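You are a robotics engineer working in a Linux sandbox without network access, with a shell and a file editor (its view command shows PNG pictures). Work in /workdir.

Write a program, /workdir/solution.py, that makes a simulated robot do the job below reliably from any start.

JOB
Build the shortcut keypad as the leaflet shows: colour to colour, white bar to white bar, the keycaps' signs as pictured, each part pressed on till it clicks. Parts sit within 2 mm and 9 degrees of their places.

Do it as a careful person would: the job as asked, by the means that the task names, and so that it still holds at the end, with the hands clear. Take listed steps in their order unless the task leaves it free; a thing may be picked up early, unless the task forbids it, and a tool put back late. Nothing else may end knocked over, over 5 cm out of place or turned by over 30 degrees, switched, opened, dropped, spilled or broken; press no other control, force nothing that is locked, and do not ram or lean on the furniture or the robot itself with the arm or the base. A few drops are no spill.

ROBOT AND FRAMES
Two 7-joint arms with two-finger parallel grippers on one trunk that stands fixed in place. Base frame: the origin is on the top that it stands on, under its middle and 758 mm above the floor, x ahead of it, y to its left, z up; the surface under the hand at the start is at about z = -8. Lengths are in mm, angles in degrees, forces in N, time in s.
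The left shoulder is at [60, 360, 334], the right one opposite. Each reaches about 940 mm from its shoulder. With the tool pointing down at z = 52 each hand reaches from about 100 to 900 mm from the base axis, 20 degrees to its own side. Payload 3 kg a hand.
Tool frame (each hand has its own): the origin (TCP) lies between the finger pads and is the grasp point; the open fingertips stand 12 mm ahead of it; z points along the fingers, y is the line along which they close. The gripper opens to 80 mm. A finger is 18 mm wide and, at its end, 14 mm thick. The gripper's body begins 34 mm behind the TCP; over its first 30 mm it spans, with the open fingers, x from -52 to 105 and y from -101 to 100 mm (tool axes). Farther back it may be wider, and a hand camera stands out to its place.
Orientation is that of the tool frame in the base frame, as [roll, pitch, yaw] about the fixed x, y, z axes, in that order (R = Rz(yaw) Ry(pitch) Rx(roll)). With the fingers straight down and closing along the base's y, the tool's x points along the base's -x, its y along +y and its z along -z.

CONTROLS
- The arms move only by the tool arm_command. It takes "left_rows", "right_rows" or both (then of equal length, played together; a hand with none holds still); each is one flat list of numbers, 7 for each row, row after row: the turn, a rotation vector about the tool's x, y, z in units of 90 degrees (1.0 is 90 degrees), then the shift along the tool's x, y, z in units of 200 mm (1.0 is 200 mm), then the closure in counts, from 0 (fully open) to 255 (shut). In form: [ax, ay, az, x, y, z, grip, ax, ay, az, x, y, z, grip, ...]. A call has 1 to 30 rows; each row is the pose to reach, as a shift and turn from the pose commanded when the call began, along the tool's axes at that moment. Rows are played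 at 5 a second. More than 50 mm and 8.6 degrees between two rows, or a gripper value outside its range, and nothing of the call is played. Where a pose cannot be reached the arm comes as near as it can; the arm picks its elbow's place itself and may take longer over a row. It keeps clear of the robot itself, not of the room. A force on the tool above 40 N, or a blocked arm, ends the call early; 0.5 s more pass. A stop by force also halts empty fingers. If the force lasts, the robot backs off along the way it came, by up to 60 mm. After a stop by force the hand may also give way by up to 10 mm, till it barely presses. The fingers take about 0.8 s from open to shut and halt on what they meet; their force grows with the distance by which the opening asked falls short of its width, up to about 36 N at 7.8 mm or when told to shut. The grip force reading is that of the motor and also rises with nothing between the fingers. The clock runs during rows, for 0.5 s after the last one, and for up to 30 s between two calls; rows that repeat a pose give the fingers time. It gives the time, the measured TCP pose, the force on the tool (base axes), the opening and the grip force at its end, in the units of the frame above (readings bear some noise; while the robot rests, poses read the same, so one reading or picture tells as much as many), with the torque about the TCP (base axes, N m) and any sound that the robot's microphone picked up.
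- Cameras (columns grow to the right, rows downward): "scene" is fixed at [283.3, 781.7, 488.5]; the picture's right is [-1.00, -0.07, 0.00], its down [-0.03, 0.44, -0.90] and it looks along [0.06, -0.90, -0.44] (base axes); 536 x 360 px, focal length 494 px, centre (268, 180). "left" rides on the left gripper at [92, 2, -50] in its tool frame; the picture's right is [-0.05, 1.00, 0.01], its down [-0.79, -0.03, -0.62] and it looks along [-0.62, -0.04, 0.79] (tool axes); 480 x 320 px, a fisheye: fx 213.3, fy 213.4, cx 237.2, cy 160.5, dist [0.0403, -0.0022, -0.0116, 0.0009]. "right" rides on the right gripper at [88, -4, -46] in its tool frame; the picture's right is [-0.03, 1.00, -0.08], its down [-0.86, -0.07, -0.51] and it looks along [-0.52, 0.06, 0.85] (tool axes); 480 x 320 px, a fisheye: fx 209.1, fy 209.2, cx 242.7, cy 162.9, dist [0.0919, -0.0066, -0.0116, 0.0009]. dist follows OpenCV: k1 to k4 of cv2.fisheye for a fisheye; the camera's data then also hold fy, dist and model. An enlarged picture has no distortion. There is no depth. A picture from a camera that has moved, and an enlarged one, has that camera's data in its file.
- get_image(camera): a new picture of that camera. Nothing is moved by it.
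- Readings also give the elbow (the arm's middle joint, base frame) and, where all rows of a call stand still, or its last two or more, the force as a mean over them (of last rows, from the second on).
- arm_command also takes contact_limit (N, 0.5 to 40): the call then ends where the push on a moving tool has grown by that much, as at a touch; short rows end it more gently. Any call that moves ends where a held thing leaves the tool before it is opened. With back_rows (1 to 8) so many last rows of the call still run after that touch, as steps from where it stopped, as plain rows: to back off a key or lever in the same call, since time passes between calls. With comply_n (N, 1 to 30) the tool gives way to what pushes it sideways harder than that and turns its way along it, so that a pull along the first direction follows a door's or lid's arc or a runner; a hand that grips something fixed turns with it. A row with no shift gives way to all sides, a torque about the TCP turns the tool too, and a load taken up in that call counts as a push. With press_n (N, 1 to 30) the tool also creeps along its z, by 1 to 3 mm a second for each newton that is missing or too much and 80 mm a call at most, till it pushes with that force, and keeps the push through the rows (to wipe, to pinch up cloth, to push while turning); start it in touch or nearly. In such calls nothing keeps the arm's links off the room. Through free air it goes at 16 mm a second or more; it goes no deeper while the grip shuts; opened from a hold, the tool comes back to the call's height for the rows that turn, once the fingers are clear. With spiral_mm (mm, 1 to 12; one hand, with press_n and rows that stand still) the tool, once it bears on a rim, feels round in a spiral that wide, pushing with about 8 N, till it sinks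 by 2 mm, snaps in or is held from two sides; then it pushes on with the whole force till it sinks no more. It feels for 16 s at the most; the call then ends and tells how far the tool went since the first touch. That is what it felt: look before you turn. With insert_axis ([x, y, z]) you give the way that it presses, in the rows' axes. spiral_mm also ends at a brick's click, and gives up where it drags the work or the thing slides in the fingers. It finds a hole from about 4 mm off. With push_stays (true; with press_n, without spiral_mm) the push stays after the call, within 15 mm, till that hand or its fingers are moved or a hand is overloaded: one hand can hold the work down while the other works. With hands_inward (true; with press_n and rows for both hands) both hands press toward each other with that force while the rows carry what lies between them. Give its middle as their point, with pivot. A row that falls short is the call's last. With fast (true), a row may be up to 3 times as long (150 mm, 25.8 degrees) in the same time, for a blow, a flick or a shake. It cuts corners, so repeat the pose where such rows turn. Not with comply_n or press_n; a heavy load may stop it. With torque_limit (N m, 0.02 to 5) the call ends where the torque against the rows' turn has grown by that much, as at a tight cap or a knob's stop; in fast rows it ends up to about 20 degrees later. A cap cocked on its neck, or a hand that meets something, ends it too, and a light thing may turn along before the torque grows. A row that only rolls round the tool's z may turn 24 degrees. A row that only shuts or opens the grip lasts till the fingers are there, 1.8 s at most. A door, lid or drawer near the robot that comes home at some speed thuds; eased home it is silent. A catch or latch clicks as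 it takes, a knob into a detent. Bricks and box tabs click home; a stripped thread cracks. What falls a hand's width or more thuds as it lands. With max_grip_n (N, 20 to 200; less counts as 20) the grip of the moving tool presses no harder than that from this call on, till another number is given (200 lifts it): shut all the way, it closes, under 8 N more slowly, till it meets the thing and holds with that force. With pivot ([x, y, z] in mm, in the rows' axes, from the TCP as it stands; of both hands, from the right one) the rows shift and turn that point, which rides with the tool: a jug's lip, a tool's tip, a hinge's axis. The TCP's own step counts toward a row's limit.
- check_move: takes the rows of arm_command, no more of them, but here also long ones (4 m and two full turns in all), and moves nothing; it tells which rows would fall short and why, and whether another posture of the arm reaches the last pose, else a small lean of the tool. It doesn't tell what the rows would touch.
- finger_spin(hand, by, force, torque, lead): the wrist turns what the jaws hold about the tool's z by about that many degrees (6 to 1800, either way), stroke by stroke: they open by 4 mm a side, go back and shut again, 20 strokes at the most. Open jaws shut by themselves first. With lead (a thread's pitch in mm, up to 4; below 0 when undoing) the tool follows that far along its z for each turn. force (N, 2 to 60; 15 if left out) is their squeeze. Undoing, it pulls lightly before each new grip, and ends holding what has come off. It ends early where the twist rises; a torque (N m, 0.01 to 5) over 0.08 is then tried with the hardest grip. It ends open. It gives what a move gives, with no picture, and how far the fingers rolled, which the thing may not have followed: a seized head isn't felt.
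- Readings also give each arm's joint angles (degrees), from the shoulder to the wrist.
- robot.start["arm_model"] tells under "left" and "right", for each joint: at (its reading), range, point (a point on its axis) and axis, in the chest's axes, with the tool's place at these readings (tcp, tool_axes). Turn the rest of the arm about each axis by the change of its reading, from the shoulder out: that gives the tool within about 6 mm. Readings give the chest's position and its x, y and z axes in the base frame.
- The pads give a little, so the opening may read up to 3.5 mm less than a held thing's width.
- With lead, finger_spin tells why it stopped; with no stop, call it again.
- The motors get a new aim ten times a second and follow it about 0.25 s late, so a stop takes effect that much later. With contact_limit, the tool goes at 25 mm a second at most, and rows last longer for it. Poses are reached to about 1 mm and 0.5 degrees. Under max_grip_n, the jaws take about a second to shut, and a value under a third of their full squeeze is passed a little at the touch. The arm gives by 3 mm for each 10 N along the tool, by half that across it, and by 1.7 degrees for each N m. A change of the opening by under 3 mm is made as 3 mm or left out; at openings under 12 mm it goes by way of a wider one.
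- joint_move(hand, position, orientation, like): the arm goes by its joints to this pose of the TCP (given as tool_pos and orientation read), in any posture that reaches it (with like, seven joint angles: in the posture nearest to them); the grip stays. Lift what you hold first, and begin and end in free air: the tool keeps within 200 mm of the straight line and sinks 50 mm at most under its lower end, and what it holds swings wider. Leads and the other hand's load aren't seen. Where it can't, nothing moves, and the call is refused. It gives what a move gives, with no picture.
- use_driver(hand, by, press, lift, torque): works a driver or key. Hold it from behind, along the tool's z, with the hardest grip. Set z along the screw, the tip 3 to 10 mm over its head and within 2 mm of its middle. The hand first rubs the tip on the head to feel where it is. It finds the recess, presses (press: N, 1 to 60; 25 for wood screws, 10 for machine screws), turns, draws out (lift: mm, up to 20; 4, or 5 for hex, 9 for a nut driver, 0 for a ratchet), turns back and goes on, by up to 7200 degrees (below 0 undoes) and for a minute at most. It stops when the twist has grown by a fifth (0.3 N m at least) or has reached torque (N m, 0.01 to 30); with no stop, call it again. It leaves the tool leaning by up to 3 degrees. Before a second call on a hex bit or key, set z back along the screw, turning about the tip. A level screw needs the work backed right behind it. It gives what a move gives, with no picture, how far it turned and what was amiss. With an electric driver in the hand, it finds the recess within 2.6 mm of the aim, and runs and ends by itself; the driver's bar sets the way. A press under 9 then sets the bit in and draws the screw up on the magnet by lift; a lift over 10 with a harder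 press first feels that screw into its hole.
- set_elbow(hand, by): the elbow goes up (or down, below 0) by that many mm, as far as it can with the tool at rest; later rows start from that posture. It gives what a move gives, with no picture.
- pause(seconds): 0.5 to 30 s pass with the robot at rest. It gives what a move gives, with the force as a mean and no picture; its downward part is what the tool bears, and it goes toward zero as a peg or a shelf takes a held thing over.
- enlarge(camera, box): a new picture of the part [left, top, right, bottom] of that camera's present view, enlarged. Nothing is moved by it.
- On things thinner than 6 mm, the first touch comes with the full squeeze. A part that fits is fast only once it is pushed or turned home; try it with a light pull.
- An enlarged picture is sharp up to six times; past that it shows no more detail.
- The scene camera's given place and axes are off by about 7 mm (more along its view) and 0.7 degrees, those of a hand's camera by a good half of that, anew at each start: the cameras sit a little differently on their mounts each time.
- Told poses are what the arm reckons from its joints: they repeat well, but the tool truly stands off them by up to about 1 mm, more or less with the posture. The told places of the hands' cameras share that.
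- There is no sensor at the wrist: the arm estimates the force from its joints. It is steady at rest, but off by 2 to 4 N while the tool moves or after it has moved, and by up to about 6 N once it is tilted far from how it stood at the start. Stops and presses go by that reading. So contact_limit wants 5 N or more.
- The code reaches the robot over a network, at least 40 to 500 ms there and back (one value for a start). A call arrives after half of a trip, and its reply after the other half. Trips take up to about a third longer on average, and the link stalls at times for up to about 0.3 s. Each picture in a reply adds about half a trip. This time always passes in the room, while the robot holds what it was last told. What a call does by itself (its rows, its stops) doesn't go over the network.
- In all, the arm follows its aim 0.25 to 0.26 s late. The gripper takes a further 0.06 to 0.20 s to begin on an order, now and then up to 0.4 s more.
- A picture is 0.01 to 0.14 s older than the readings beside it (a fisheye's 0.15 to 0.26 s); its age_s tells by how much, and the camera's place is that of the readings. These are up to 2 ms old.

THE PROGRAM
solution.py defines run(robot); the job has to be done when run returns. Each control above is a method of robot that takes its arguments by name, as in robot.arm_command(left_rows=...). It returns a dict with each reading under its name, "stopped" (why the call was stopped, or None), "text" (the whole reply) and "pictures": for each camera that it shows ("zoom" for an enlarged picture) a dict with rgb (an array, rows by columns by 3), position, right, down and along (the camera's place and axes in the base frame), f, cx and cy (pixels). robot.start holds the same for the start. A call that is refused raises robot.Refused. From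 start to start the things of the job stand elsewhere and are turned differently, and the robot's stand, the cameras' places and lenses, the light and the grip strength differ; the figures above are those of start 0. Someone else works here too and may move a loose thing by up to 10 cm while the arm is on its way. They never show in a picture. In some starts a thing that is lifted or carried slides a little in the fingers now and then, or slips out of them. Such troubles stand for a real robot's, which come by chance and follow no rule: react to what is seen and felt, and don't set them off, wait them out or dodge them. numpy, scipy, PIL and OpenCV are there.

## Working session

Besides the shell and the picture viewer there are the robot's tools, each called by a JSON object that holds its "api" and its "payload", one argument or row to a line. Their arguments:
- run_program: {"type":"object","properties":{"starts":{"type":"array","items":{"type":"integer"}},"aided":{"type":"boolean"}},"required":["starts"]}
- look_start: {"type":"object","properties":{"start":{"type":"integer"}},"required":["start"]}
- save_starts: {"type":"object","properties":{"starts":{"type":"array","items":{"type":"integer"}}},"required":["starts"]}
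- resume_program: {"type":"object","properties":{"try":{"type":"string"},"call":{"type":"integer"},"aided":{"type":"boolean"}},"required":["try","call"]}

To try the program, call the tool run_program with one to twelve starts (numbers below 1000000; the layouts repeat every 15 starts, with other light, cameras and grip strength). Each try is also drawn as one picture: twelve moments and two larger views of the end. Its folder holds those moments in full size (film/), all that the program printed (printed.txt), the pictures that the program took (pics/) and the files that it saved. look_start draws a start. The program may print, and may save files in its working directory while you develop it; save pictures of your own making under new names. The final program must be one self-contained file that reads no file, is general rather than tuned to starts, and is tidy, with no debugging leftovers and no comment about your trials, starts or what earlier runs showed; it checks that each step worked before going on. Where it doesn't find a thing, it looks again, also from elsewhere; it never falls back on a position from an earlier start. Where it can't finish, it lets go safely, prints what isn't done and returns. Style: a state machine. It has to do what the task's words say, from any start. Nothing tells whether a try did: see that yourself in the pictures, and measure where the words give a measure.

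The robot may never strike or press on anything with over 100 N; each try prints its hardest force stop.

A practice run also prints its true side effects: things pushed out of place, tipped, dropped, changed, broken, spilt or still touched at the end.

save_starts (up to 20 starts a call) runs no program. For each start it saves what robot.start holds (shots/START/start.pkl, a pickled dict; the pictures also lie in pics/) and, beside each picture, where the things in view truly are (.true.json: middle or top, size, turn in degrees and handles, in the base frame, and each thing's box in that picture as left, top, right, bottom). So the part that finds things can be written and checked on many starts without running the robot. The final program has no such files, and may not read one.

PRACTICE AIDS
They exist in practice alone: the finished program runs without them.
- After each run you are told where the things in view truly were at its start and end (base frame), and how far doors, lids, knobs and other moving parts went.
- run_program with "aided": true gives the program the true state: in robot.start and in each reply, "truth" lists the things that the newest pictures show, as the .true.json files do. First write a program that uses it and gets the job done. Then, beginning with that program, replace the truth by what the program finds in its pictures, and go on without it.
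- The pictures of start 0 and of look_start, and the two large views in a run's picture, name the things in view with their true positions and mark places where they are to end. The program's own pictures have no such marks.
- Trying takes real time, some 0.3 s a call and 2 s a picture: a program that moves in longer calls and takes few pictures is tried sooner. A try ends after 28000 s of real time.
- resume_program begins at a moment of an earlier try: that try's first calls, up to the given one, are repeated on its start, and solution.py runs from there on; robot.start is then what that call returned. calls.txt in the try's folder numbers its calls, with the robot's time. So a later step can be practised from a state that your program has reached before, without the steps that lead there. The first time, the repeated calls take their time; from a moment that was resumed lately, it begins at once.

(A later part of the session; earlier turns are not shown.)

```bash
cd /workdir && wc -l src/*.py && cat src/i_job.py
```

```text
   83 src/a_geom.py
   79 src/b_shape.py
  105 src/c_kit.py
  215 src/d_fit.py
   94 src/e_spot.py
  161 src/f_arm.py
  153 src/g_bench.py
  156 src/h_plan.py
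  436 src/i_job.py
 1482 total


# ---------------------------------------------------------------- the state machine

PATIENCE = 40


class Job:
    """Each state is a method that checks its own work and gives the next state; a Trouble leads to recover."""

    def __init__(self, robot):
        self.robot = robot
        self.arms = [Arm(robot, side) for side in ("left", "right")]
        self.bench = Bench()
        self.planner = Planner(self.bench, self.arms)
        self.plan = self.held = self.origin = None
        self.attempt = []
        self.mapped = False
        self.rounds = self.pushes = self.surveys = 0

    def run(self):
        state = self.park
        while state:
            try:
                state = state()
            except (Trouble, self.robot.Refused) as trouble:
                print(f"Setback in {state.__name__}: {trouble}")
                self.rounds += 1
                state = None if state == self.finish else self.recover if self.rounds <= PATIENCE else self.finish
        missing = [part.name for part in self.bench.parts if not part.seated]
        print("Not fitted: " + ", ".join(missing) if missing else "The keypad is built.")

    # Helpers

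    def move(self, goal, slack=4):
        """Travels to the goal with the fingers, and what they hold, above all the parts."""
        below = self.held[2, 3] if self.arm.holding else FINGERTIP
        floor = 450 if self.arm.pose[2, 3] > 600 else self.bench.level + HEADROOM + below
        stations = self.planner.route(self.arm, goal, floor)
        if not stations:
            raise Trouble("no way leads there")
        self.arm.go(*stations, slack=slack)

    def view_from(self, goals):
        """Travels to the first of these poses that is free and in reach; tells whether there was one."""
        goal = next((goal for goal in goals if self.planner.hand_room(goal) > 20 and self.arm.reaches(goal)), None)
        if goal is not None:
            self.move(goal, slack=45)
        return goal is not None

    def use(self, arm):
        """Makes this arm the working one and parks the other."""
        idle = self.arms[arm is self.arms[0]]
        if not alike(idle.pose, idle.parked(), 10, 5):
            idle.go(at_height(idle.pose, 520), idle.parked())
        self.arm = arm

    def overlook(self, target, distance, heading, tilt):
        """Takes the camera to look at the target from high up, as nearly so as the arm can."""
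        if not self.arm.holding:
            self.arm.opening = 80
        choices = itertools.product((0, 25, -25), (0, 50, 100), (0, 12), (0, 60, -80))
        if not self.view_from(self.arm.aimed(target + (ahead, 0, 0), distance + farther, heading + turn, tilt + lean)
                              for turn, ahead, lean, farther in choices):
            raise Trouble("no view from above is in reach")

    def close_up(self, part, margin):
        return self.arm.look(around(self.bench.centre(part), norm(part.extent) / 2 + margin))

    def spot_case(self, tops):
        """Checks the likeliest places for the case in enlarged pictures."""
        bench = self.bench
        for _, guess in sorted((case for top in tops for case in top.cases()), key=lambda case: -case[0])[:5]:
            view = self.arm.look(around(guess[:3, 3], 85))
            pose, agreement = bench.find_case(view, guess, 22, range(-27, 28, 3))
            if agreement > SURE:
                bench.place_case(upright(view.on_level(view.project(pose[:3, 3]), bench.level), yaw_of(pose)))
                return True
        return False

    def spot_parts(self, wanted, top):
        """Checks the likeliest places for these parts in enlarged pictures; gives (part, merit, pose)."""
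        bench, views, sightings = self.bench, [], []
        for part in wanted:
            spots = [(score, pose[:3, 3]) for score, pose in top.parts(part)]
            for score, spot in sorted(spots, key=lambda spot: -spot[0])[:4 if part.colour else 12]:
                view = next((v for v in views if v.shows(v.project(around(spot, part.extent[0]))).all()), None)
                if view is None:
                    view = self.arm.look(around(spot + np.clip(top.places.mean((0, 1)) - spot, -35, 35), 80))
                    views.append(view)
                guesses = [upright((*spot[:2], bench.level + 4), yaw) for yaw in range(0, part.period, 30 if part.round else 8)]
                pose, agreement = bench.find(view, part, guesses, part.extent[0] / 2 + 2, STANDING, 4, 0.8)
                merit = agreement - bench.off_colour(view, part, pose)
                if merit > 0.8 * SURE:
                    sightings.append((part, merit + score / 2, pose))
        return sightings

    def track_held(self, view, reach):
        """Measures how the part sits in the fingers."""
        part, guess = self.plan.part, view.tool @ self.held
        pivot = view.tool @ frame((0, 0, FINGERTIP - 2))
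        guesses = [pivot @ frame(turn=(0, angle, 0)) @ inv(pivot) @ guess for angle in (0, -7, 7, -14, 14, -21, 21)]
        pose, agreement = self.bench.settle(view, part, guess, (1, 1, 0.2, 0.5, 0.5, 1))
        if agreement < 0.8:
            slid, better = self.bench.find(view, part, guesses, reach, LOOSE)
            if better > agreement + 0.1:
                pose, agreement = slid, better
        if agreement < 0.7 * SURE:
            raise Trouble(f"the {part.name} is not seen in the fingers")
        part.pose, self.held = pose, inv(view.tool) @ pose

    def case_view(self):
        """A picture of the part and of the case's marks near its seat."""
        bench, part = self.bench, self.plan.part
        marks = bench.case.shape.table[:, :3]
        marks = bench.points(bench.case.pose, marks[norm(marks - part.seat, axis=1) < (85 if part.round else 60)])
        return self.arm.look(np.vstack([marks, around(bench.centre(part), 20)]))

    def goal(self):
        """The tool's pose once the held part is where the plan wants it."""
        plan = self.plan
        return (spun(self.bench.seat(plan.part), plan.yaw) if plan.rest is None else plan.rest) @ inv(self.held)

    def let_go(self):
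        part = self.plan.part
        part.pose = self.arm.pose @ self.held
        self.arm.ease()
        self.arm.open(self.planner.finger_room(part, part.pose, inv(self.held))[0])
        self.lift()

    def lift(self):
        self.arm.go(at_height(self.arm.pose, max(self.arm.pose[2, 3], self.bench.level + HEADROOM + FINGERTIP + 8)), step=12)

    # States

    def park(self):
        for arm in self.arms[::-1]:
            arm.go(at_height(arm.pose, 520), at_height(arm.pose, 520), arm.parked())
        return self.choose

    def choose(self):
        """Picks the next thing to do."""
        bench = self.bench
        part = next((part for part in bench.parts if not part.seated), None)
        self.rounds += 1
        if part is None or self.rounds > PATIENCE:
            return self.finish
        if not bench.case.found:
            return self.scout if bench.case.pose is None else self.find_case
        if not self.mapped:
            return self.map_room
        if not self.arm.mount.calibrated:
            return self.calibrate
        if not part.found:
            return self.survey
        self.plan = self.planner.best(part, self.arm)
        return self.prepare

    def scout(self):
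        """Looks over the whole desk for the case and the cluster of parts, and picks the arm for them."""
        bench = self.bench
        for side, x, y in ((0, 290, 80), (1, 290, -80), (0, 380, 200), (1, 380, -200)):
            self.use(self.arms[side])
            self.arm.go(self.arm.aimed(np.array([x, y, 0]), 540, 0, 32))
            tops = [TopView(self.arm.look(disc(230, bench.level, x, across)), bench.level) for across in (-330, 0, 330)]
            if not self.spot_case(tops):
                continue
            places = []
            for part in bench.parts[1:7]:
                spots = [spot for top in tops for spot in top.parts(part) if not alike(spot[1], bench.case.pose, 75, 180)]
                places += [pose[:3, 3] for _, pose in sorted(spots, key=lambda spot: -spot[0])[:2]]
            for part in bench.parts:
                part.pose = frame(np.median(places or [bench.case.pose[:3, 3]], axis=0))
            work = np.vstack([around(bench.parts[0].pose[:3, 3], 100), around(bench.centre(bench.case), 55)])
            self.use(min(self.arms, key=lambda arm: max(map(strain, arm.radius(work))) - arm.radius(work).min() / 300))
            return self.choose
        print("The case was not found.")
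        return self.finish

    def map_room(self):
        """Finds the tall things that the hand has to keep off."""
        bench, views = self.bench, []
        target = bench.hub() + (120, -30, 0)
        for offset in ((30, 70, 0), (80, 0, 0), (30, -70, 0), (-10, 10, 0)):
            self.overlook(target + offset, 470, 0, 12)
            views.append(self.arm.look(oblong(440, 620, bench.level, target[0] + 60, target[1])))
        points = stereo_points(views)
        points = points[(points[:, 2] > bench.level + 34) & np.all([arm.radius(points) > 150 for arm in self.arms], 0)]
        points = points[cKDTree(points).query_ball_point(points, 8, return_length=True) >= 4]
        bench.room, self.mapped = np.unique(np.rint(points / 8), axis=0) * 8, True
        return self.choose

    def find_case(self):
        """Looks for the case around its last place."""
        bench = self.bench
        self.surveys += 1
        centre = bench.centre(bench.case)
        self.overlook((centre + bench.hub()) / 2, 400, (0, 35, -35)[self.surveys % 3], 26)
        if not self.spot_case([TopView(self.arm.look(around(centre, 220)), bench.level)]):
            raise Trouble("the case is not in view")
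        return self.carry if self.arm.holding else self.choose

    def calibrate(self):
        """Views the case from all round, which shows how the camera truly sits and how large the kit is."""
        arm, bench, sightings = self.arm, self.bench, []
        easy = bearing(bench.case.pose[:2, 3] - arm.shoulder) + arm.easy_heading
        arm.opening = 80
        for turn, tilt, distance in ((-120, 0, 250), (-70, 0, 150), (-20, 25, 270), (25, 15, 160), (75, 0, 150), (120, 0, 220)):
            if not self.view_from(arm.aimed(bench.case.pose[:3, 3], away, easy + turn, lean)
                                  for away, lean in ((distance, tilt), (150, 0), (250, 0), (330, 15))):
                continue
            view = arm.look(bench.points(bench.case.pose, 1.2 * MARKS))
            pose, agreement = bench.find_case(view, bench.case.pose, 15, (0, -2.5, 2.5))
            if agreement > SURE:
                sightings.append((view, bench.seen(view, pose)))
                bench.place_case(pose)
        bench.case.found = False
        if len(sightings) < 4:
            raise Trouble("the case was seen from too few sides")
        bench.calibrate(arm.mount, sightings)
        return self.choose if bench.touched else self.touch

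    def touch(self):
        """Feels the height of the case's top, which the pictures give only to a millimetre."""
        arm, bench = self.arm, self.bench
        spots = sorted(bench.points(bench.case.pose, [(0, -18, 21), (0, 25, 21)]), key=lambda spot: strain(arm.radius(spot)))
        heading, arm.opening = yaw_of(arm.pose @ DOWN), 0
        if self.view_from(tool_pose(spot, heading - turn) for turn in (0, 60, 120, 180) for spot in spots):
            expected, unloaded = bench.level + CASE_TOP[0, 2] + FINGERTIP, arm.force[2]
            arm.rise(expected - 3 - arm.pose[2, 3])
            error = arm.pose[2, 3] - expected
            if abs(error) < 3 and arm.force[2] > unloaded + 2:
                bench.correct_height(arm.mount, error)
            self.lift()
        bench.touched = True
        return self.choose

    def survey(self):
        """Looks from above for the parts whose places aren't known, from another side each time."""
        bench, sightings = self.bench, []
        lost = [part for part in bench.parts if not part.found]
        for _ in range(3):
            wanted = [part for part in lost if not part.found]
            if not wanted:
                break
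            centre = np.r_[wanted[0].pose[:2, 3], bench.level]
            self.overlook(centre, 380, (0, 35, -35)[self.surveys % 3], 28)
            top = TopView(self.arm.look(disc(170, bench.level, *centre[:2])), bench.level + 12)
            sightings += self.spot_parts(wanted, top)
            bench.share_out(lost, sightings)
            self.surveys += 1
        if self.planner.tray is None:
            if sum(part.found for part in bench.parts) < 10:
                for part in bench.parts:
                    part.found = False
                raise Trouble("most parts are not in view")
            self.planner.lay_out_tray()
        return self.choose

    def prepare(self):
        """Makes sure that the plan's arm is ready and reaches both ends."""
        plan = self.plan
        if plan.arm is not self.arm:
            self.overlook(self.bench.hub(), 380, 0, 28)
            self.use(plan.arm)
            return self.choose
        self.held, self.pushes = inv(plan.grasp), 0
        pick, place = plan.part.pose @ plan.grasp, self.goal()
        for stations in ((raised(pick, 30), pick), (raised(pick, 30), raised(place, 30), place)):
            if not self.arm.reaches(*stations):
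                self.planner.mishaps += [(self.arm, stations[-1])] * 4
                return self.choose
        self.attempt = [(self.arm, pick)]
        return self.approach

    def approach(self):
        """Measures the part from above and again from right over it."""
        arm, bench, part, grasp = self.arm, self.bench, self.plan.part, self.plan.grasp
        arm.opening, planned = self.planner.finger_room(part, part.pose, grasp)[0], part.pose
        for far in (True, False):
            goal = at_height(part.pose @ grasp, bench.level + HEADROOM + FINGERTIP - 1)
            if far:
                if not self.view_from(raised(goal, 50) @ frame((-back, 0, 0)) for back in (50, 25, 0)):
                    self.move(raised(goal, 10))
            else:
                arm.go(goal)
            turns = range(0, part.period, 7 if far and not part.round else 90)
            guesses = [spun(part.pose, wrap(turn, part.period)) for turn in turns]
            view = self.close_up(part, 22 if far else 4)
            pose, agreement = bench.find(view, part, guesses, 18 if far else 3, STANDING, 4)
            if agreement < 0.9 * SURE:
                part.found = False
                raise Trouble(f"the {part.name} is not where it was")
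            part.pose = pose
            if not alike(pose, planned, 5, 12):
                return self.choose
        return self.grip if bench.stand_off(view, part, pose) is None else self.check

    def grip(self):
        arm, part, grasp = self.arm, self.plan.part, self.plan.grasp
        goal = part.pose @ grasp
        self.origin = part.pose
        arm.centre(goal, 0.6)
        arm.rise(goal[2, 3] - arm.pose[2, 3], contact_limit=5)
        if arm.pose[2, 3] > goal[2, 3] + 2:
            raise Trouble(f"the way down to the {part.name} is blocked")
        self.held = inv(arm.pose) @ part.pose
        arm.open(0)
        if not -4 < arm.gap - self.planner.width(part, grasp) < 2:
            arm.open(self.planner.finger_room(part, part.pose, grasp)[0])
            raise Trouble(f"the fingers missed the {part.name}")
        self.lift()
        return self.carry if self.plan.rest is None else self.set_down

    def carry(self):
        """Takes the part high over its seat and makes sure of it and of the case."""
        arm, bench, part = self.arm, self.bench, self.plan.part
        self.move(raised(self.goal(), HEADROOM - part.seat[2]))
        if not arm.holding:
            raise Trouble(f"the {part.name} has left the fingers")
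        part.pose = arm.pose @ self.held
        view = self.case_view()
        bench.track_case(view, 6)
        self.track_held(self.close_up(part, 7), 7)
        if not alike(self.held, inv(self.plan.grasp), 6, 15):
            raise Trouble(f"the {part.name} has slid too far")
        return self.align

    def align(self):
        """Lines the part up just over its seat."""
        arm, part = self.arm, self.plan.part
        for _ in range(3):
            goal = raised(self.goal(), part.travel + 1.6)
            arm.go(at_height(goal, arm.pose[2, 3]), goal, step=10)
            part.pose = arm.pose @ self.held
            self.bench.track_case(self.case_view(), 2)
            self.track_held(self.close_up(part, 4), 4)
            if alike(raised(self.goal(), part.travel + 1.6), arm.pose, 1.5, 1.5):
                arm.centre(self.goal(), 0.25)
                return self.press
        raise Trouble(f"the {part.name} does not stay in line")

    def press(self):
        """Puts the part in, feeling for the way if it meets the rim, and presses it on."""
        arm, part = self.arm, self.plan.part
        seated, arm.clicked = self.goal()[2, 3], False
        arm.rise(seated + part.travel - 3 - arm.pose[2, 3])
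        if arm.pose[2, 3] > seated + max(part.travel - 1.7, 1.8):
            arm.feel()
        else:
            arm.rise(seated - 1.5 - arm.pose[2, 3])
        if not arm.clicked and arm.holding and arm.pose[2, 3] > seated + part.travel - 1:
            arm.ease()
            raise Trouble(f"the {part.name} does not go in")
        arm.press(30, seated - 1.2)
        self.let_go()
        return self.check

    def check(self):
        """Sees whether the part sits."""
        bench, part = self.bench, self.plan.part
        part.pose = bench.seat(part)
        bench.track_case(self.case_view(), 6)
        view = self.close_up(part, 7)
        fits = [bench.settle(view, part, raised(bench.seat(part), height), (2, 2, 2, 0.1, 0.1, 3), (0.7, 0.5, 0.4, 0.4))
                for height in np.arange(0, part.travel, 0.8)]
        pose, agreement = max(fits, key=lambda fit: fit[1])
        height = bench.stand_off(view, part, pose)
        if agreement < 0.8 * SURE or height is None:
            part.found = False
            raise Trouble(f"the {part.name} is not seen on its seat")
        part.pose = raised(bench.seat(part), height)
        if height > (0.9 if self.arm.clicked else 0.5 if self.pushes else -9):
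            return self.push
        part.seated, part.pose = True, bench.seat(part)
        self.rounds, self.planner.mishaps = 0, []
        return self.choose

    def push(self):
        """Presses on the part's top with the shut fingers."""
        arm, bench, part = self.arm, self.bench, self.plan.part
        self.pushes += 1
        if self.pushes > 3:
            raise Trouble(f"the {part.name} does not click")
        top = bench.points(at_height(bench.seat(part), part.pose[2, 3]), (0, 0, part.shape.table[:, 2].max()))
        arm.opening = 0
        arm.go(arm.pose, tool_pose(top + (0, 0, FINGERTIP + 8), yaw_of(arm.pose @ DOWN)) @ frame((0, 4, 0)))
        arm.open(0)
        arm.clicked = False
        arm.rise(-10)
        arm.press(34, arm.pose[2, 3] - part.travel)
        arm.ease()
        self.lift()
        arm.open(30)
        return self.check

    def set_down(self):
        """Stands the held part at the plan's resting place."""
        goal = self.goal()
        self.move(raised(goal, 7))
        self.arm.rise(-7.3, contact_limit=5)
        self.let_go()
        return self.choose

    def recover(self):
        """Gets the hand clear and empty."""
        arm = self.arm
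        if self.bench.case.pose is None:
            return self.park
        self.planner.mishaps, self.attempt = self.planner.mishaps + self.attempt, []
        self.lift()
        if arm.holding:
            if not self.bench.case.found and self.rounds < PATIENCE / 2:
                return self.find_case
            if self.plan.rest is None:
                self.plan = self.plan._replace(rest=self.planner.resting_place(arm, self.plan.part, inv(self.held), self.origin))
            return self.set_down
        if arm.opening == 0 and self.plan:
            self.plan.part.pose, self.plan.part.found = frame(arm.pose[:3, 3]), False
            arm.open(30)
        return self.choose

    def finish(self):
        """Lets go of anything held and takes the hand well clear."""
        arm = self.arm
        if arm.holding:
            arm.rise(self.bench.level - 20 - arm.pose[2, 3], contact_limit=5)
            arm.open(arm.gap + 8)
        self.lift()
        if self.bench.case.pose is not None:
            self.move(frame(self.bench.hub() + (0, 0, 220) - arm.pose[:3, 3]) @ arm.pose)


def run(robot):
    Job(robot).run()
```

```bash
cd /workdir && cat src/f_arm.py src/h_plan.py
```

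```text
# ---------------------------------------------------------------- arms

DOWN = np.diag([-1.0, 1.0, -1.0, 1.0])
FINGERTIP = 12.0
STIFFNESS = 3.3


def tool_pose(position, heading, tilt=0.0):
    """Fingers down, the camera looking toward heading; a tilt turns its look further down."""
    return upright(position, heading) @ frame(turn=(0, tilt, 0)) @ DOWN


class Trouble(Exception):
    """A step did not work out."""


class Arm:
    def __init__(self, robot, side):
        self.robot, self.side = robot, side
        self.reading = robot.start
        model = robot.start["arm_model"][side]
        self.shoulder = np.add(robot.start["chest position"], model["point"][0])[:2]
        self.wrist_sense = np.sign(model["axis"][6][2])
        self.easy_heading = np.mean(model["range"][6]) * self.wrist_sense
        self.lens = robot.start["pictures"][side]
        self.mount = Mount(inv(self.pose) @ camera_pose(self.lens))
        self.opening = self.gap
        self.clicked = False

    @property
    def pose(self):
        pose = frame(self.reading[self.side + "_tool_pos"])
        pose[:3, :3] = Rotation.from_euler("xyz", self.reading[self.side + "_orientation"], degrees=True).as_matrix()
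        return pose

    @property
    def gap(self):
        return self.reading[self.side + "_finger_gap"]

    @property
    def force(self):
        return np.array(self.reading[self.side + "_wrist_force"])

    @property
    def holding(self):
        return self.opening == 0 and self.gap > 4

    def radius(self, point):
        return norm(point[..., :2] - self.shoulder, axis=-1)

    def twist(self, pose):
        """How far the wrist is turned from the middle of its range at this pose."""
        return wrap(yaw_of(pose @ DOWN) - bearing(pose[:2, 3] - self.shoulder) - self.easy_heading)

    def path(self, *stations, step=35.0, turn=8.0):
        """Poses from here through the stations, within the wrist's range and clear of the arm's own foot."""
        twist = self.reading[self.side + "_joint angles"][6] * self.wrist_sense - self.easy_heading
        ends, poses = [], []
        for pose in (self.pose,) + stations:
            change = wrap(self.twist(pose) - twist)
            twist = self.twist(pose) if ends and abs(change) > 20 else twist + change
            heading = bearing(pose[:2, 3] - self.shoulder) + self.easy_heading + twist
            ends.append(np.r_[pose[:3, 3], heading, turn_of(upright((0, 0, 0), -heading) @ pose @ DOWN)])
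        for start, end in zip(ends, ends[1:]):
            span = end - start
            count = int(max(norm(span[:3]) / step, norm(span[3:]) / turn)) + 1
            closest = min(self.radius(start), self.radius(end), 300)
            for now in start + np.outer(np.arange(1, count + 1) / count, span):
                now[:2] = self.shoulder + unit(now[:2] - self.shoulder) * max(self.radius(now), closest)
                poses.append(upright(now[:3], now[3]) @ frame(turn=now[4:]) @ DOWN)
        return poses

    def rows(self, poses):
        back, closure = inv(self.pose), round(255 * (1 - np.clip(self.opening, 0, 80) / 80))
        numbers, last = [], np.zeros(3)
        for step in back @ np.array(poses):
            turn = turn_of(step)
            last = min(turn, turn - 360 * unit(turn), key=lambda either: norm(either - last))
            numbers += [float(v) for v in (*last / 90, *step[:3, 3] / 200, closure)]
        return {self.side + "_rows": numbers}

    def play(self, poses, **options):
        """Plays the poses as rows; gives the reason if they were stopped."""
        for first in range(0, len(poses), 30):
            self.reading = self.robot.arm_command(**self.rows(poses[first:first + 30]), **options)
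            self.clicked |= any(word in str(self.reading.get("heard")) for word in ("snap", "click"))
            if self.reading["stopped"]:
                break
        return self.reading["stopped"]

    def reaches(self, *stations):
        """Whether the arm can pass through these poses from where it is."""
        poses = self.path(*stations)
        try:
            return "short" not in self.robot.check_move(**self.rows(poses[::-(len(poses) // 30 + 1)][::-1]))["text"]
        except self.robot.Refused:
            return False

    def go(self, *stations, step=35.0, slack=4):
        """Moves through free air by way of these poses and settles at the last, within slack mm and degrees."""
        stopped = self.play(self.path(*stations, stations[-1], step=step))
        if stopped:
            raise Trouble(stopped)
        if not alike(self.pose, stations[-1], slack, slack):
            raise Trouble("the arm fell short of its pose")

    def centre(self, goal, tolerance):
        """Brings the tool right over the goal by little hops, as the motors ignore smaller moves."""
        for _ in range(3):
            if norm((self.pose - goal)[:2, 3]) < tolerance:
                break
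            over = at_height(goal, self.pose[2, 3])
            self.go(raised(over, 2), over)

    def rise(self, by, **options):
        """Goes straight up (or down) in short rows, touching or not; gives the reason if it was stopped."""
        end = raised(self.pose, by)
        return self.play(self.path(end, end, step=max(1.0, abs(by) / 8)), **options)

    def feel(self):
        """Feels round for the way in, and pushes in lightly."""
        self.play([self.pose] * 6, press_n=12, spiral_mm=2, insert_axis=[float(v) for v in -self.pose[2, :3]])

    def press(self, force, lowest):
        """Pushes straight down, harder by steps, till something clicks or this force or height is reached."""
        for _ in range(7):
            missing = force - self.force[2]
            if self.clicked or missing < 2 or self.pose[2, 3] < lowest or self.rise(-np.clip(missing, 4, 7) / STIFFNESS):
                break

    def ease(self):
        """Takes the push off."""
        self.rise(max(self.force[2] - 1, 0) / STIFFNESS)

    def open(self, opening):
        self.opening = opening
        self.play([self.pose] * 2)

    def look(self, points):
        """An enlarged picture that shows these points."""
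        local = apply(inv(self.pose @ self.mount.true), points)
        local[:, 2] = np.maximum(local[:, 2], 0.5 * norm(local[:, :2], axis=1))
        lens, size = self.lens, np.array(self.lens["rgb"].shape[1::-1])
        matrix = np.array([[lens["f"], 0, lens["cx"]], [0, lens["fy"], lens["cy"]], [0, 0, 1]])
        pixels = cv2.fisheye.projectPoints(local[None], np.zeros(3), np.zeros(3), matrix,
                                           np.array(lens["dist"], float))[0][0]
        low = np.clip(pixels.min(0), 0, size - 40)
        high = np.clip(pixels.max(0), low + 40, size)
        reply = self.robot.enlarge(camera=self.side, box=[int(v) for v in (*low, *high)])
        return View(reply["pictures"]["zoom"], self.mount, self.gap)

    def aimed(self, target, distance, heading, tilt):
        """The tool pose at which the camera looks at the target from this distance."""
        camera = tool_pose((0, 0, 0), heading, tilt) @ self.mount.true
        return tool_pose(target - camera[:3, 3] - distance * camera[:3, 2], heading, tilt)

    def parked(self):
        """A pose high over the shoulder, out of the other arm's way."""
        return tool_pose((self.shoulder[0] + 150, self.shoulder[1], 700), 0)


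# ---------------------------------------------------------------- planning

# Boxes in the tool's frame around the gripper's body, the camera and the wrist.
HAND = np.array([[[-45, -102, -200], [32, 102, -34]], [[20, -22, -200], [120, 22, -38]], [[-60, -85, -400], [85, 85, -110]]])
HEADROOM = 25.0

# grasp: the tool's pose in the part's frame. A plan ends on the seat, turned by yaw, or else at a resting place.
Plan = namedtuple("Plan", "cost arm part grasp yaw rest")


def clearance(tool, boxes, points):
    """The least distance of the points from boxes that ride on the tool; below zero inside."""
    local = apply(inv(tool), points)[:, None]
    beyond = np.maximum(boxes[:, 0] - local, local - boxes[:, 1])
    return (norm(beyond.clip(0), axis=2) + beyond.max(2).clip(max=0)).min(initial=99)


def strain(radius):
    """What it costs an arm to work at this distance from its shoulder."""
    return (max(250 - radius, 0) / 20) ** 2 + (max(radius - 730, 0) / 30) ** 2


class Planner:
    def __init__(self, bench, arms):
        self.bench, self.arms = bench, arms
        self.mishaps = []
        self.tray = None
        self.body = np.vstack([disc(85, z, *arm.shoulder, 20) for arm in arms for z in range(40, 400, 40)]
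                              + [disc(50, z, 10, 0, 12) for z in (40, 80)])

    def width(self, part, grasp):
        return np.ptp(part.shape.corners @ grasp[:3, 1]) * self.bench.size + 2 * part.shape.table[:, 16].max()

    def finger_room(self, part, pose, grasp):
        """The opening for this grasp, and the room that it leaves between the fingers and other things."""
        bench, tool, shut = self.bench, pose @ grasp, self.width(part, grasp) / 2
        near = [other for other in bench.parts if other is not part and other.found and alike(other.pose, pose, 80, 180)]
        points = np.vstack([bench.points(other.pose, other.shape.table[:, :3]) for other in near]
                           + [bench.points(bench.case.pose, CASE_RIM)])
        points = points[points[:, 2] > tool[2, 3] - FINGERTIP]
        for margin in (4.5, 3.2, 2.0):
            half = shut + margin
            fingers = np.array([[[-9, shut, -60], [9, half + 14, 12]], [[-9, -half - 14, -60], [9, -shut, 12]],
                                [[-12, -half - 32, -60], [12, half + 32, -14]]])
            room = clearance(tool, fingers, points)
            if room > margin - 1:
                break
        return 2 * half, room

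    def hand_room(self, tool):
        room = np.vstack([self.bench.room, self.body])
        return clearance(tool, HAND, room[norm(room[:, :2] - tool[:2, 3], axis=1) < 260])

    def cost(self, arm, part, pose, grasp):
        """How awkward it is to hold the part at this pose with this grasp."""
        tool = pose @ grasp
        cost = strain(arm.radius(apply(tool, (0, 0, -150)))) + 0.6 * (arm.twist(tool) / 150) ** 8
        cost += 4 * sum(other is arm and alike(tool, failed, 12, 12) for other, failed in self.mishaps)
        if cost > 40:
            return cost
        cost += (max(3 - self.finger_room(part, pose, grasp)[1], 0) / 1.5) ** 3
        return cost + (max(30 - self.hand_room(tool), 0) / 14) ** 3

    def grasps(self, part):
        place = (0, 0, part.hold * self.bench.size + FINGERTIP)
        return [tool_pose(place, heading) for heading in range(0, 360, min(part.period, 90))]

    def endings(self, arm, part, grasp):
        """(cost, yaw) of the best way to seat the part with this grasp."""
        seat, endings = self.bench.seat(part), []
        for yaw in range(0, 360, part.period):
            ahead = apply(inv(spun(seat, yaw) @ grasp), self.bench.points(self.bench.case.pose, (0, -20, 0)))
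            blind = max(-ahead[0], 0) / 60
            endings.append((self.cost(arm, part, spun(seat, yaw), grasp) + blind ** 2, yaw))
        return min(endings)

    def free_spots(self, part):
        """Places among the parts' first ones that lie far from all others."""
        others = np.array([other.pose[:3, 3] for other in self.bench.parts if other is not part])
        room = np.minimum(cKDTree(others[:, :2]).query(self.tray[:, :2])[0], 50)
        room -= 0.05 * norm(self.tray - self.tray.mean(0), axis=1)
        spots = []
        for spot in self.tray[np.argsort(-room)]:
            if len(spots) < 5 and all(norm(spot - other) > 30 for other in spots):
                spots.append(spot)
        return spots

    def resting_place(self, arm, part, grasp, origin):
        rests = [upright(spot, yaw_of(origin) + yaw) for spot in self.free_spots(part)[:3] for yaw in range(0, 360, 45)]
        return min(rests, key=lambda rest: round(self.cost(arm, part, rest, grasp)))

    def lay_out_tray(self):
        """Notes the flat stretch on which the parts stand, but for the display's holder."""
        display, *places = [part.pose[:3, 3] for part in self.bench.parts if part.found or part.kind == "display"]
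        z = np.median(places, axis=0)[2]
        places = np.array([place[:2] for place in places if abs(place[2] - z) < 8])
        grid = np.array(list(itertools.product(*(np.arange(a, b, 4.0) for a, b in zip(places.min(0), places.max(0))))))
        walls = ConvexHull(places).equations
        grid = grid[((grid @ walls[:, :2].T + walls[:, 2]).max(1) < -8) & (norm(grid - display[:2], axis=1) > 60)]
        self.tray = np.c_[grid, np.full(len(grid), z)]

    def plans(self, part, working):
        """Ways to seat the part straight away, and ways to stand it somewhere handier first."""
        options = [(arm, grasp) for arm in self.arms for grasp in self.grasps(part)]
        picks = [self.cost(arm, part, part.pose, grasp) + 4 * (arm is not working) for arm, grasp in options]
        endings = [self.endings(arm, part, grasp) for arm, grasp in options]
        direct = [Plan(pick + cost, arm, part, grasp, yaw, None)
                  for (arm, grasp), pick, (cost, yaw) in zip(options, picks, endings)]
        if min(plan.cost for plan in direct) < min(picks) + min(endings)[0] + 3 and min(picks) < 6:
            return direct, []
        relays = []
        for spot, yaw in itertools.product(self.free_spots(part), range(0, part.period, 30)):
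            rest = upright(spot, yaw)
            there = [self.cost(arm, part, rest, grasp) for arm, grasp in options]
            for (arm, grasp), pick, drop in zip(options, picks, there):
                onward = min(again + cost + 4 * (other is not arm)
                             for (other, _), again, (cost, _) in zip(options, there, endings))
                relays.append(Plan(3 + pick + drop + onward, arm, part, grasp, None, rest))
        return direct, relays

    def clearing(self, part, working):
        """Ways to move the part's nearest neighbour away, each with what the part then costs."""
        loose = [other for other in self.bench.parts if other is not part and other.found and not other.seated]
        other = min(loose, key=lambda other: norm(other.pose[:3, 3] - part.pose[:3, 3]), default=None)
        if other is None or not alike(other.pose, part.pose, 45, 180):
            return []
        other.found = False
        onward = min(plan.cost for plans in self.plans(part, working) for plan in plans)
        other.found = True
        picks = [(self.cost(working, other, other.pose, grasp), grasp) for grasp in self.grasps(other)]
        rests = [upright(spot, yaw) for spot in self.free_spots(other) for yaw in range(0, 360, 45)
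                 if norm(spot - part.pose[:3, 3]) > 45]
        pick, grasp = min(picks, key=lambda pick: pick[0])
        return [Plan(4 + pick + self.cost(working, other, rest, grasp) + onward, working, other, grasp, None, rest)
                for rest in rests]

    def best(self, part, working):
        direct, relays = self.plans(part, working)
        return min(direct + relays + (self.clearing(part, working) if relays else []), key=lambda plan: plan.cost)

    def route(self, arm, goal, floor):
        """Stations to the goal that keep the tool over the floor height and the hand off what stands about."""
        start, hub = arm.pose, self.bench.hub()
        enough, routes = min(22, self.hand_room(start), self.hand_room(goal)) - 2, []
        for extra, by_hub in itertools.product((0, 60, 140, 300), (False, True)):
            up, over = (at_height(pose, max(pose[2, 3], floor + extra)) for pose in (start, goal))
            between = [frame((*(hub[:2] - pose[:2, 3]), 0)) @ pose for pose in (up, over) if by_hub]
            stations = [up, up] * bool(up[2, 3] > start[2, 3] + 1) + between + [over, over, goal]
            room = min(self.hand_room(pose) for pose in arm.path(*stations))
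            if room >= enough and arm.reaches(*stations):
                return stations
            if min(enough, 0) < room < enough:
                routes.append((room, stations))
        return next((stations for _, stations in sorted(routes, key=lambda r: -r[0]) if arm.reaches(*stations)), None)
```

```bash
cd /workdir && cat src/a_geom.py src/b_shape.py src/c_kit.py
```

```text
import itertools
from collections import namedtuple

import cv2
import numpy as np
from numpy.lib.stride_tricks import sliding_window_view
from scipy.ndimage import gaussian_filter1d
from scipy.optimize import least_squares, linear_sum_assignment
from scipy.spatial import ConvexHull, cKDTree
from scipy.spatial.transform import Rotation


# ---------------------------------------------------------------- geometry

inv = np.linalg.inv
norm = np.linalg.norm


def unit(v):
    v = np.asarray(v, float)
    return v / np.maximum(np.linalg.norm(v, axis=-1, keepdims=True), 1e-9)


def wrap(angle, period=360.0):
    return (angle + period / 2) % period - period / 2


def frame(shift=(0, 0, 0), turn=(0, 0, 0)):
    """A 4 x 4 pose from a shift (mm) and a rotation vector (degrees)."""
    pose = np.eye(4)
    pose[:3, :3] = cv2.Rodrigues(np.radians(np.asarray(turn, float)))[0]
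    pose[:3, 3] = shift
    return pose


def upright(position, yaw):
    return frame(position, (0, 0, yaw))


def scaled(size):
    return np.diag([size, size, size, 1.0])


def apply(pose, points):
    return np.asarray(points, float) @ pose[:3, :3].T + pose[:3, 3]


def turn_of(pose):
    return Rotation.from_matrix(pose[:3, :3]).as_rotvec(degrees=True)


def yaw_of(pose):
    return np.degrees(np.arctan2(pose[1, 0] - pose[0, 1], pose[0, 0] + pose[1, 1]))


def tilt_of(pose):
    return np.degrees(np.arccos(np.clip(pose[2, 2], -1, 1)))


def bearing(v):
    return np.degrees(np.arctan2(v[1], v[0]))


def raised(pose, by):
    return frame((0, 0, by)) @ pose


def at_height(pose, z):
    return raised(pose, z - pose[2, 3])


def spun(pose, yaw):
    return pose @ upright((0, 0, 0), yaw)


def alike(first, second, distance, angle):
    step = inv(first) @ second
    return norm(step[:3, 3]) <= distance and np.trace(step[:3, :3]) >= 1 + 2 * np.cos(np.radians(angle))


def around(point, radius):
    return point + radius * np.vstack([np.eye(3), -np.eye(3)])


# ---------------------------------------------------------------- edge models

PAINT = {"red": (190, 52, 48), "green": (55, 160, 75), "yellow": (210, 170, 42),
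         "blue": (45, 90, 200), "orange": (215, 103, 47), "purple": (118, 68, 180),
         "white": (235, 235, 235), "dark": (68, 68, 70), "black": (30, 30, 32)}
CHROMA = unit([[2, -1, -1], [0, 1, -1]]).T.astype(np.float32)


def chroma_of(colour):
    return 0.8 * np.log(np.add(PAINT[colour], 20.0)) @ CHROMA


def contrast(inside, outside="dark"):
    """Direction, in log colour, of the step into a paint from another; in hue if they have one, as glare leaves that."""
    step = np.log(np.add(PAINT[inside], 20.0) / np.add(PAINT[outside], 20.0))
    return unit(step if inside in ("white", "black") else step - step.mean())


def oblong(width, depth, z, x=0.0, y=0.0):
    return np.array([[x + a * width / 2, y + b * depth / 2, z]
                     for a, b in ((-1, -1), (1, -1), (1, 1), (-1, 1))])


def disc(radius, z, x=0.0, y=0.0, sides=32):
    a = np.arange(sides) * 2 * np.pi / sides
    return np.c_[x + radius * np.cos(a), y + radius * np.sin(a), np.full(sides, z)]


def cross(span, stroke, z):
    arm = np.array([[stroke, -stroke, 0], [span, -stroke, 0], [span, stroke, 0]]) / 2
    return np.vstack([apply(upright((0, 0, z), a), arm) for a in (0, 90, 180, 270)])


class Shape:
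    """Points along a thing's edges, and the convex solids that can hide edges."""

    def __init__(self, spacing):
        self.spacing = spacing
        self.tints = [None]
        self.solids = []
        self.corners = np.zeros((0, 3))
        self.table = np.zeros((0, 18))

    def edge(self, a, b, inward, faces, tint, rounding=0.0, crease=True):
        if tint not in self.tints:
            self.tints.append(tint)
        a, b = np.asarray(a, float), np.asarray(b, float)
        count = max(1, int(norm(b - a) / self.spacing))
        rest = np.r_[unit(b - a), unit(inward), faces[0], faces[1], self.tints.index(tint), rounding, crease]
        rows = [np.r_[a + (b - a) * (k + 1) / (count + 1), rest] for k in range(count)]
        self.table = np.vstack([self.table, rows])

    def mark(self, corners, tint=None):
        """A flat marking; its corners run anticlockwise as seen from outside."""
        following = np.roll(corners, -1, axis=0)
        face = unit(np.cross(corners, following).sum(0))
        for a, b in zip(corners, following):
            self.edge(a, b, np.cross(face, b - a), (face, face), tint)

    def solid(self, rings, tint=None, rounding=0.0, creases=False, edges=True):
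        """A convex body through level rings of corners, lowest first."""
        corners = np.vstack(rings)
        self.corners = np.vstack([self.corners, corners])
        walls = np.unique(ConvexHull(corners).equations.round(5), axis=0)
        self.solids.append(walls)
        if not edges:
            return
        middle, n = corners.mean(0), len(rings[0])
        faces = [unit(np.cross(np.roll(low, -1, axis=0) - low, high - low)) for low, high in zip(rings, rings[1:])]
        faces = [np.tile([0, 0, -1.0], (n, 1))] + faces + [np.tile([0, 0, 1.0], (n, 1))]
        for k, ring in enumerate(rings):
            for i in range(n):
                a, b = ring[i], ring[(i + 1) % n]
                self.edge(a, b, middle - a, (faces[k][i], faces[k + 1][i]), tint, rounding, creases)
                if k:
                    self.edge(rings[k - 1][i], a, middle - a, (faces[k][i - 1], faces[k][i]),
                              tint, rounding, creases and n == 4)



# ---------------------------------------------------------------- the kit
# Sizes are nominal (mm); the kit's true size is measured. The case's frame lies in its printed marks, on the
# green socket, with x toward the knobs. A part's frame lies in its foot and is parallel to it once the part sits.

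SOCKETS = {"yellow": (31.0, 0.0), "green": (0.0, 0.0), "red": (-31.0, 0.0),
           "purple": (31.0, -40.68), "orange": (0.0, -40.68), "blue": (-31.0, -40.68)}
SLOT = (0.0, 39.6)
SHAFTS = ((72.66, 25.18), (72.66, -31.01))
MARKS = oblong(92, 114, 0, 0, 1)
CASE_TOP = oblong(144.9, 119.6, -0.3, 21.4, -4.09)
CASE_RIM = np.vstack([*np.linspace(CASE_TOP, np.roll(CASE_TOP, 1, 0), 30), *(disc(3, 12, *xy, 8) for xy in SHAFTS)])


def case_shape():
    shape = Shape(3.1)
    for colour, (x, y) in SOCKETS.items():
        shape.mark(oblong(22.75, 22.75, 0, x, y), (colour, "dark"))
        shape.mark(oblong(17.93, 17.93, 0, x, y), ("dark", colour))
        shape.mark(oblong(8.8, 2.8, 0, x, y + 14.05), ("white", "dark"))
    shape.mark(oblong(15.6, 2.8, 0, 0, 52.79), ("white", "dark"))
    shape.solid([CASE_TOP - (0, 0, 20), CASE_TOP], edges=False)
    for x, y in SHAFTS:
        shape.solid([disc(3.2, z, x, y, 8) for z in (-0.3, 12.56)], edges=False)
    return shape


def switch_shape(colour):
    shape = Shape(1.37)
    shape.solid([oblong(15.19, 15.19, 4.7), oblong(15.19, 15.19, 9.71), oblong(11.95, 11.95, 11.29)], (colour,))
    shape.solid([oblong(5.88, 5.88, 11.29), oblong(5.88, 5.88, 14.26), oblong(4.44, 4.44, 14.94)], creases=True)
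    shape.solid([oblong(13.59, 13.59, z) for z in (0, 4.7)], edges=False)
    shape.mark(oblong(11.95, 11.95, 11.29))
    shape.mark(cross(3.81, 0.91, 15.1), ("black", colour))
    shape.mark(oblong(8.76, 2.4, 11.45, 0, 4.64), ("white", colour))
    shape.mark(apply(frame((0, 7.7, 7.42), (-90, 0, 0)), oblong(8.9, 3.55, 0)), ("white", colour))
    return shape


def cap_shape(colour):
    shape, z = Shape(1.27), 11.24
    shape.solid([oblong(16.13, 16.13, 0.5), oblong(13.08, 13.08, 10.5)], (colour,), 0.5)
    signs = {"red": [oblong(5.89, 5.89, z)], "green": [np.array([[-2.11, -2.93, z], [2.77, 0, z], [-2.11, 2.93, z]])],
             "yellow": [oblong(2.0, 6.27, z, x) for x in (-1.93, 1.93)], "blue": [oblong(7.8, 1.98, z)],
             "orange": [cross(7.8, 1.98, z)], "purple": [disc(3.2, z, sides=20)]}
    for sign in signs[colour]:
        shape.mark(sign, ("white", colour))
    return shape


def knob_shape():
    shape = Shape(1.5)
    shape.solid([disc(10.2, 0), disc(10.2, 14.71), disc(9.37, 15.52)], creases=True)
    return shape


def display_shape():
    shape = Shape(1.63)
    shape.solid([oblong(39.47, 18.33, z) for z in (6.77, 13.93)], None, 0.5, True)
    shape.solid([oblong(23.0, 5.6, z) for z in (0, 6.3)], edges=False)
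    shape.mark(oblong(15.52, 2.77, 14.8, 0, 6.98), ("white", "dark"))
    shape.mark(oblong(34.92, 12.21, 14.8, 0, -1.73))
    return shape


def finger_shape(gap):
    shape = Shape(1.0)
    for side in (-1, 1):
        pad = [oblong(20, 15, z, 0, side * (gap / 2 + 7)) for z in (12.5, -6)]
        shape.solid(pad, edges=False)
        shape.solid([pad[1], oblong(26, 24, -36, 0, side * (gap / 2 + 30))], edges=False)
    return shape


class Thing:
    """Something with an edge model; pose is where it was last seen, found whether that still holds."""

    def __init__(self, name, shape):
        self.name, self.shape = name, shape
        self.extent = np.ptp(shape.corners, axis=0)
        self.middle = shape.corners.min(0) + self.extent / 2
        self.pose = None
        self.found = False


class Part(Thing):
    """seat: its foot's place in the case's frame; period: the turn after which it looks the same;
    hold: the fingertips' height over its foot; travel: how far it goes in from the first possible touch."""

    def __init__(self, kind, colour, shape, seat, period, hold, travel):
        super().__init__(f"{colour} {kind}" if colour else kind, shape)
        self.kind, self.colour = kind, colour
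        self.seat, self.period, self.hold, self.travel = np.array(seat), period, hold, travel
        self.round = period < 90
        self.seated = False


def leaflet_steps():
    """The parts in the leaflet's order: display, switches and keycaps row by row, knobs."""
    periods = {"green": 360, "yellow": 180, "blue": 180}
    return ([Part("display", None, display_shape(), (*SLOT, -6.1), 360, 7.6, 5.8)]
            + [Part("switch", c, switch_shape(c), (*xy, -4.9), 360, 6.6, 4.6) for c, xy in SOCKETS.items()]
            + [Part("keycap", c, cap_shape(c), (*xy, 6.6), periods.get(c, 90), 0.4, 3.5) for c, xy in SOCKETS.items()]
            + [Part("knob", None, knob_shape(), (*xy, 2.45), 30, 3.0, 10.3) for xy in SHAFTS])
```

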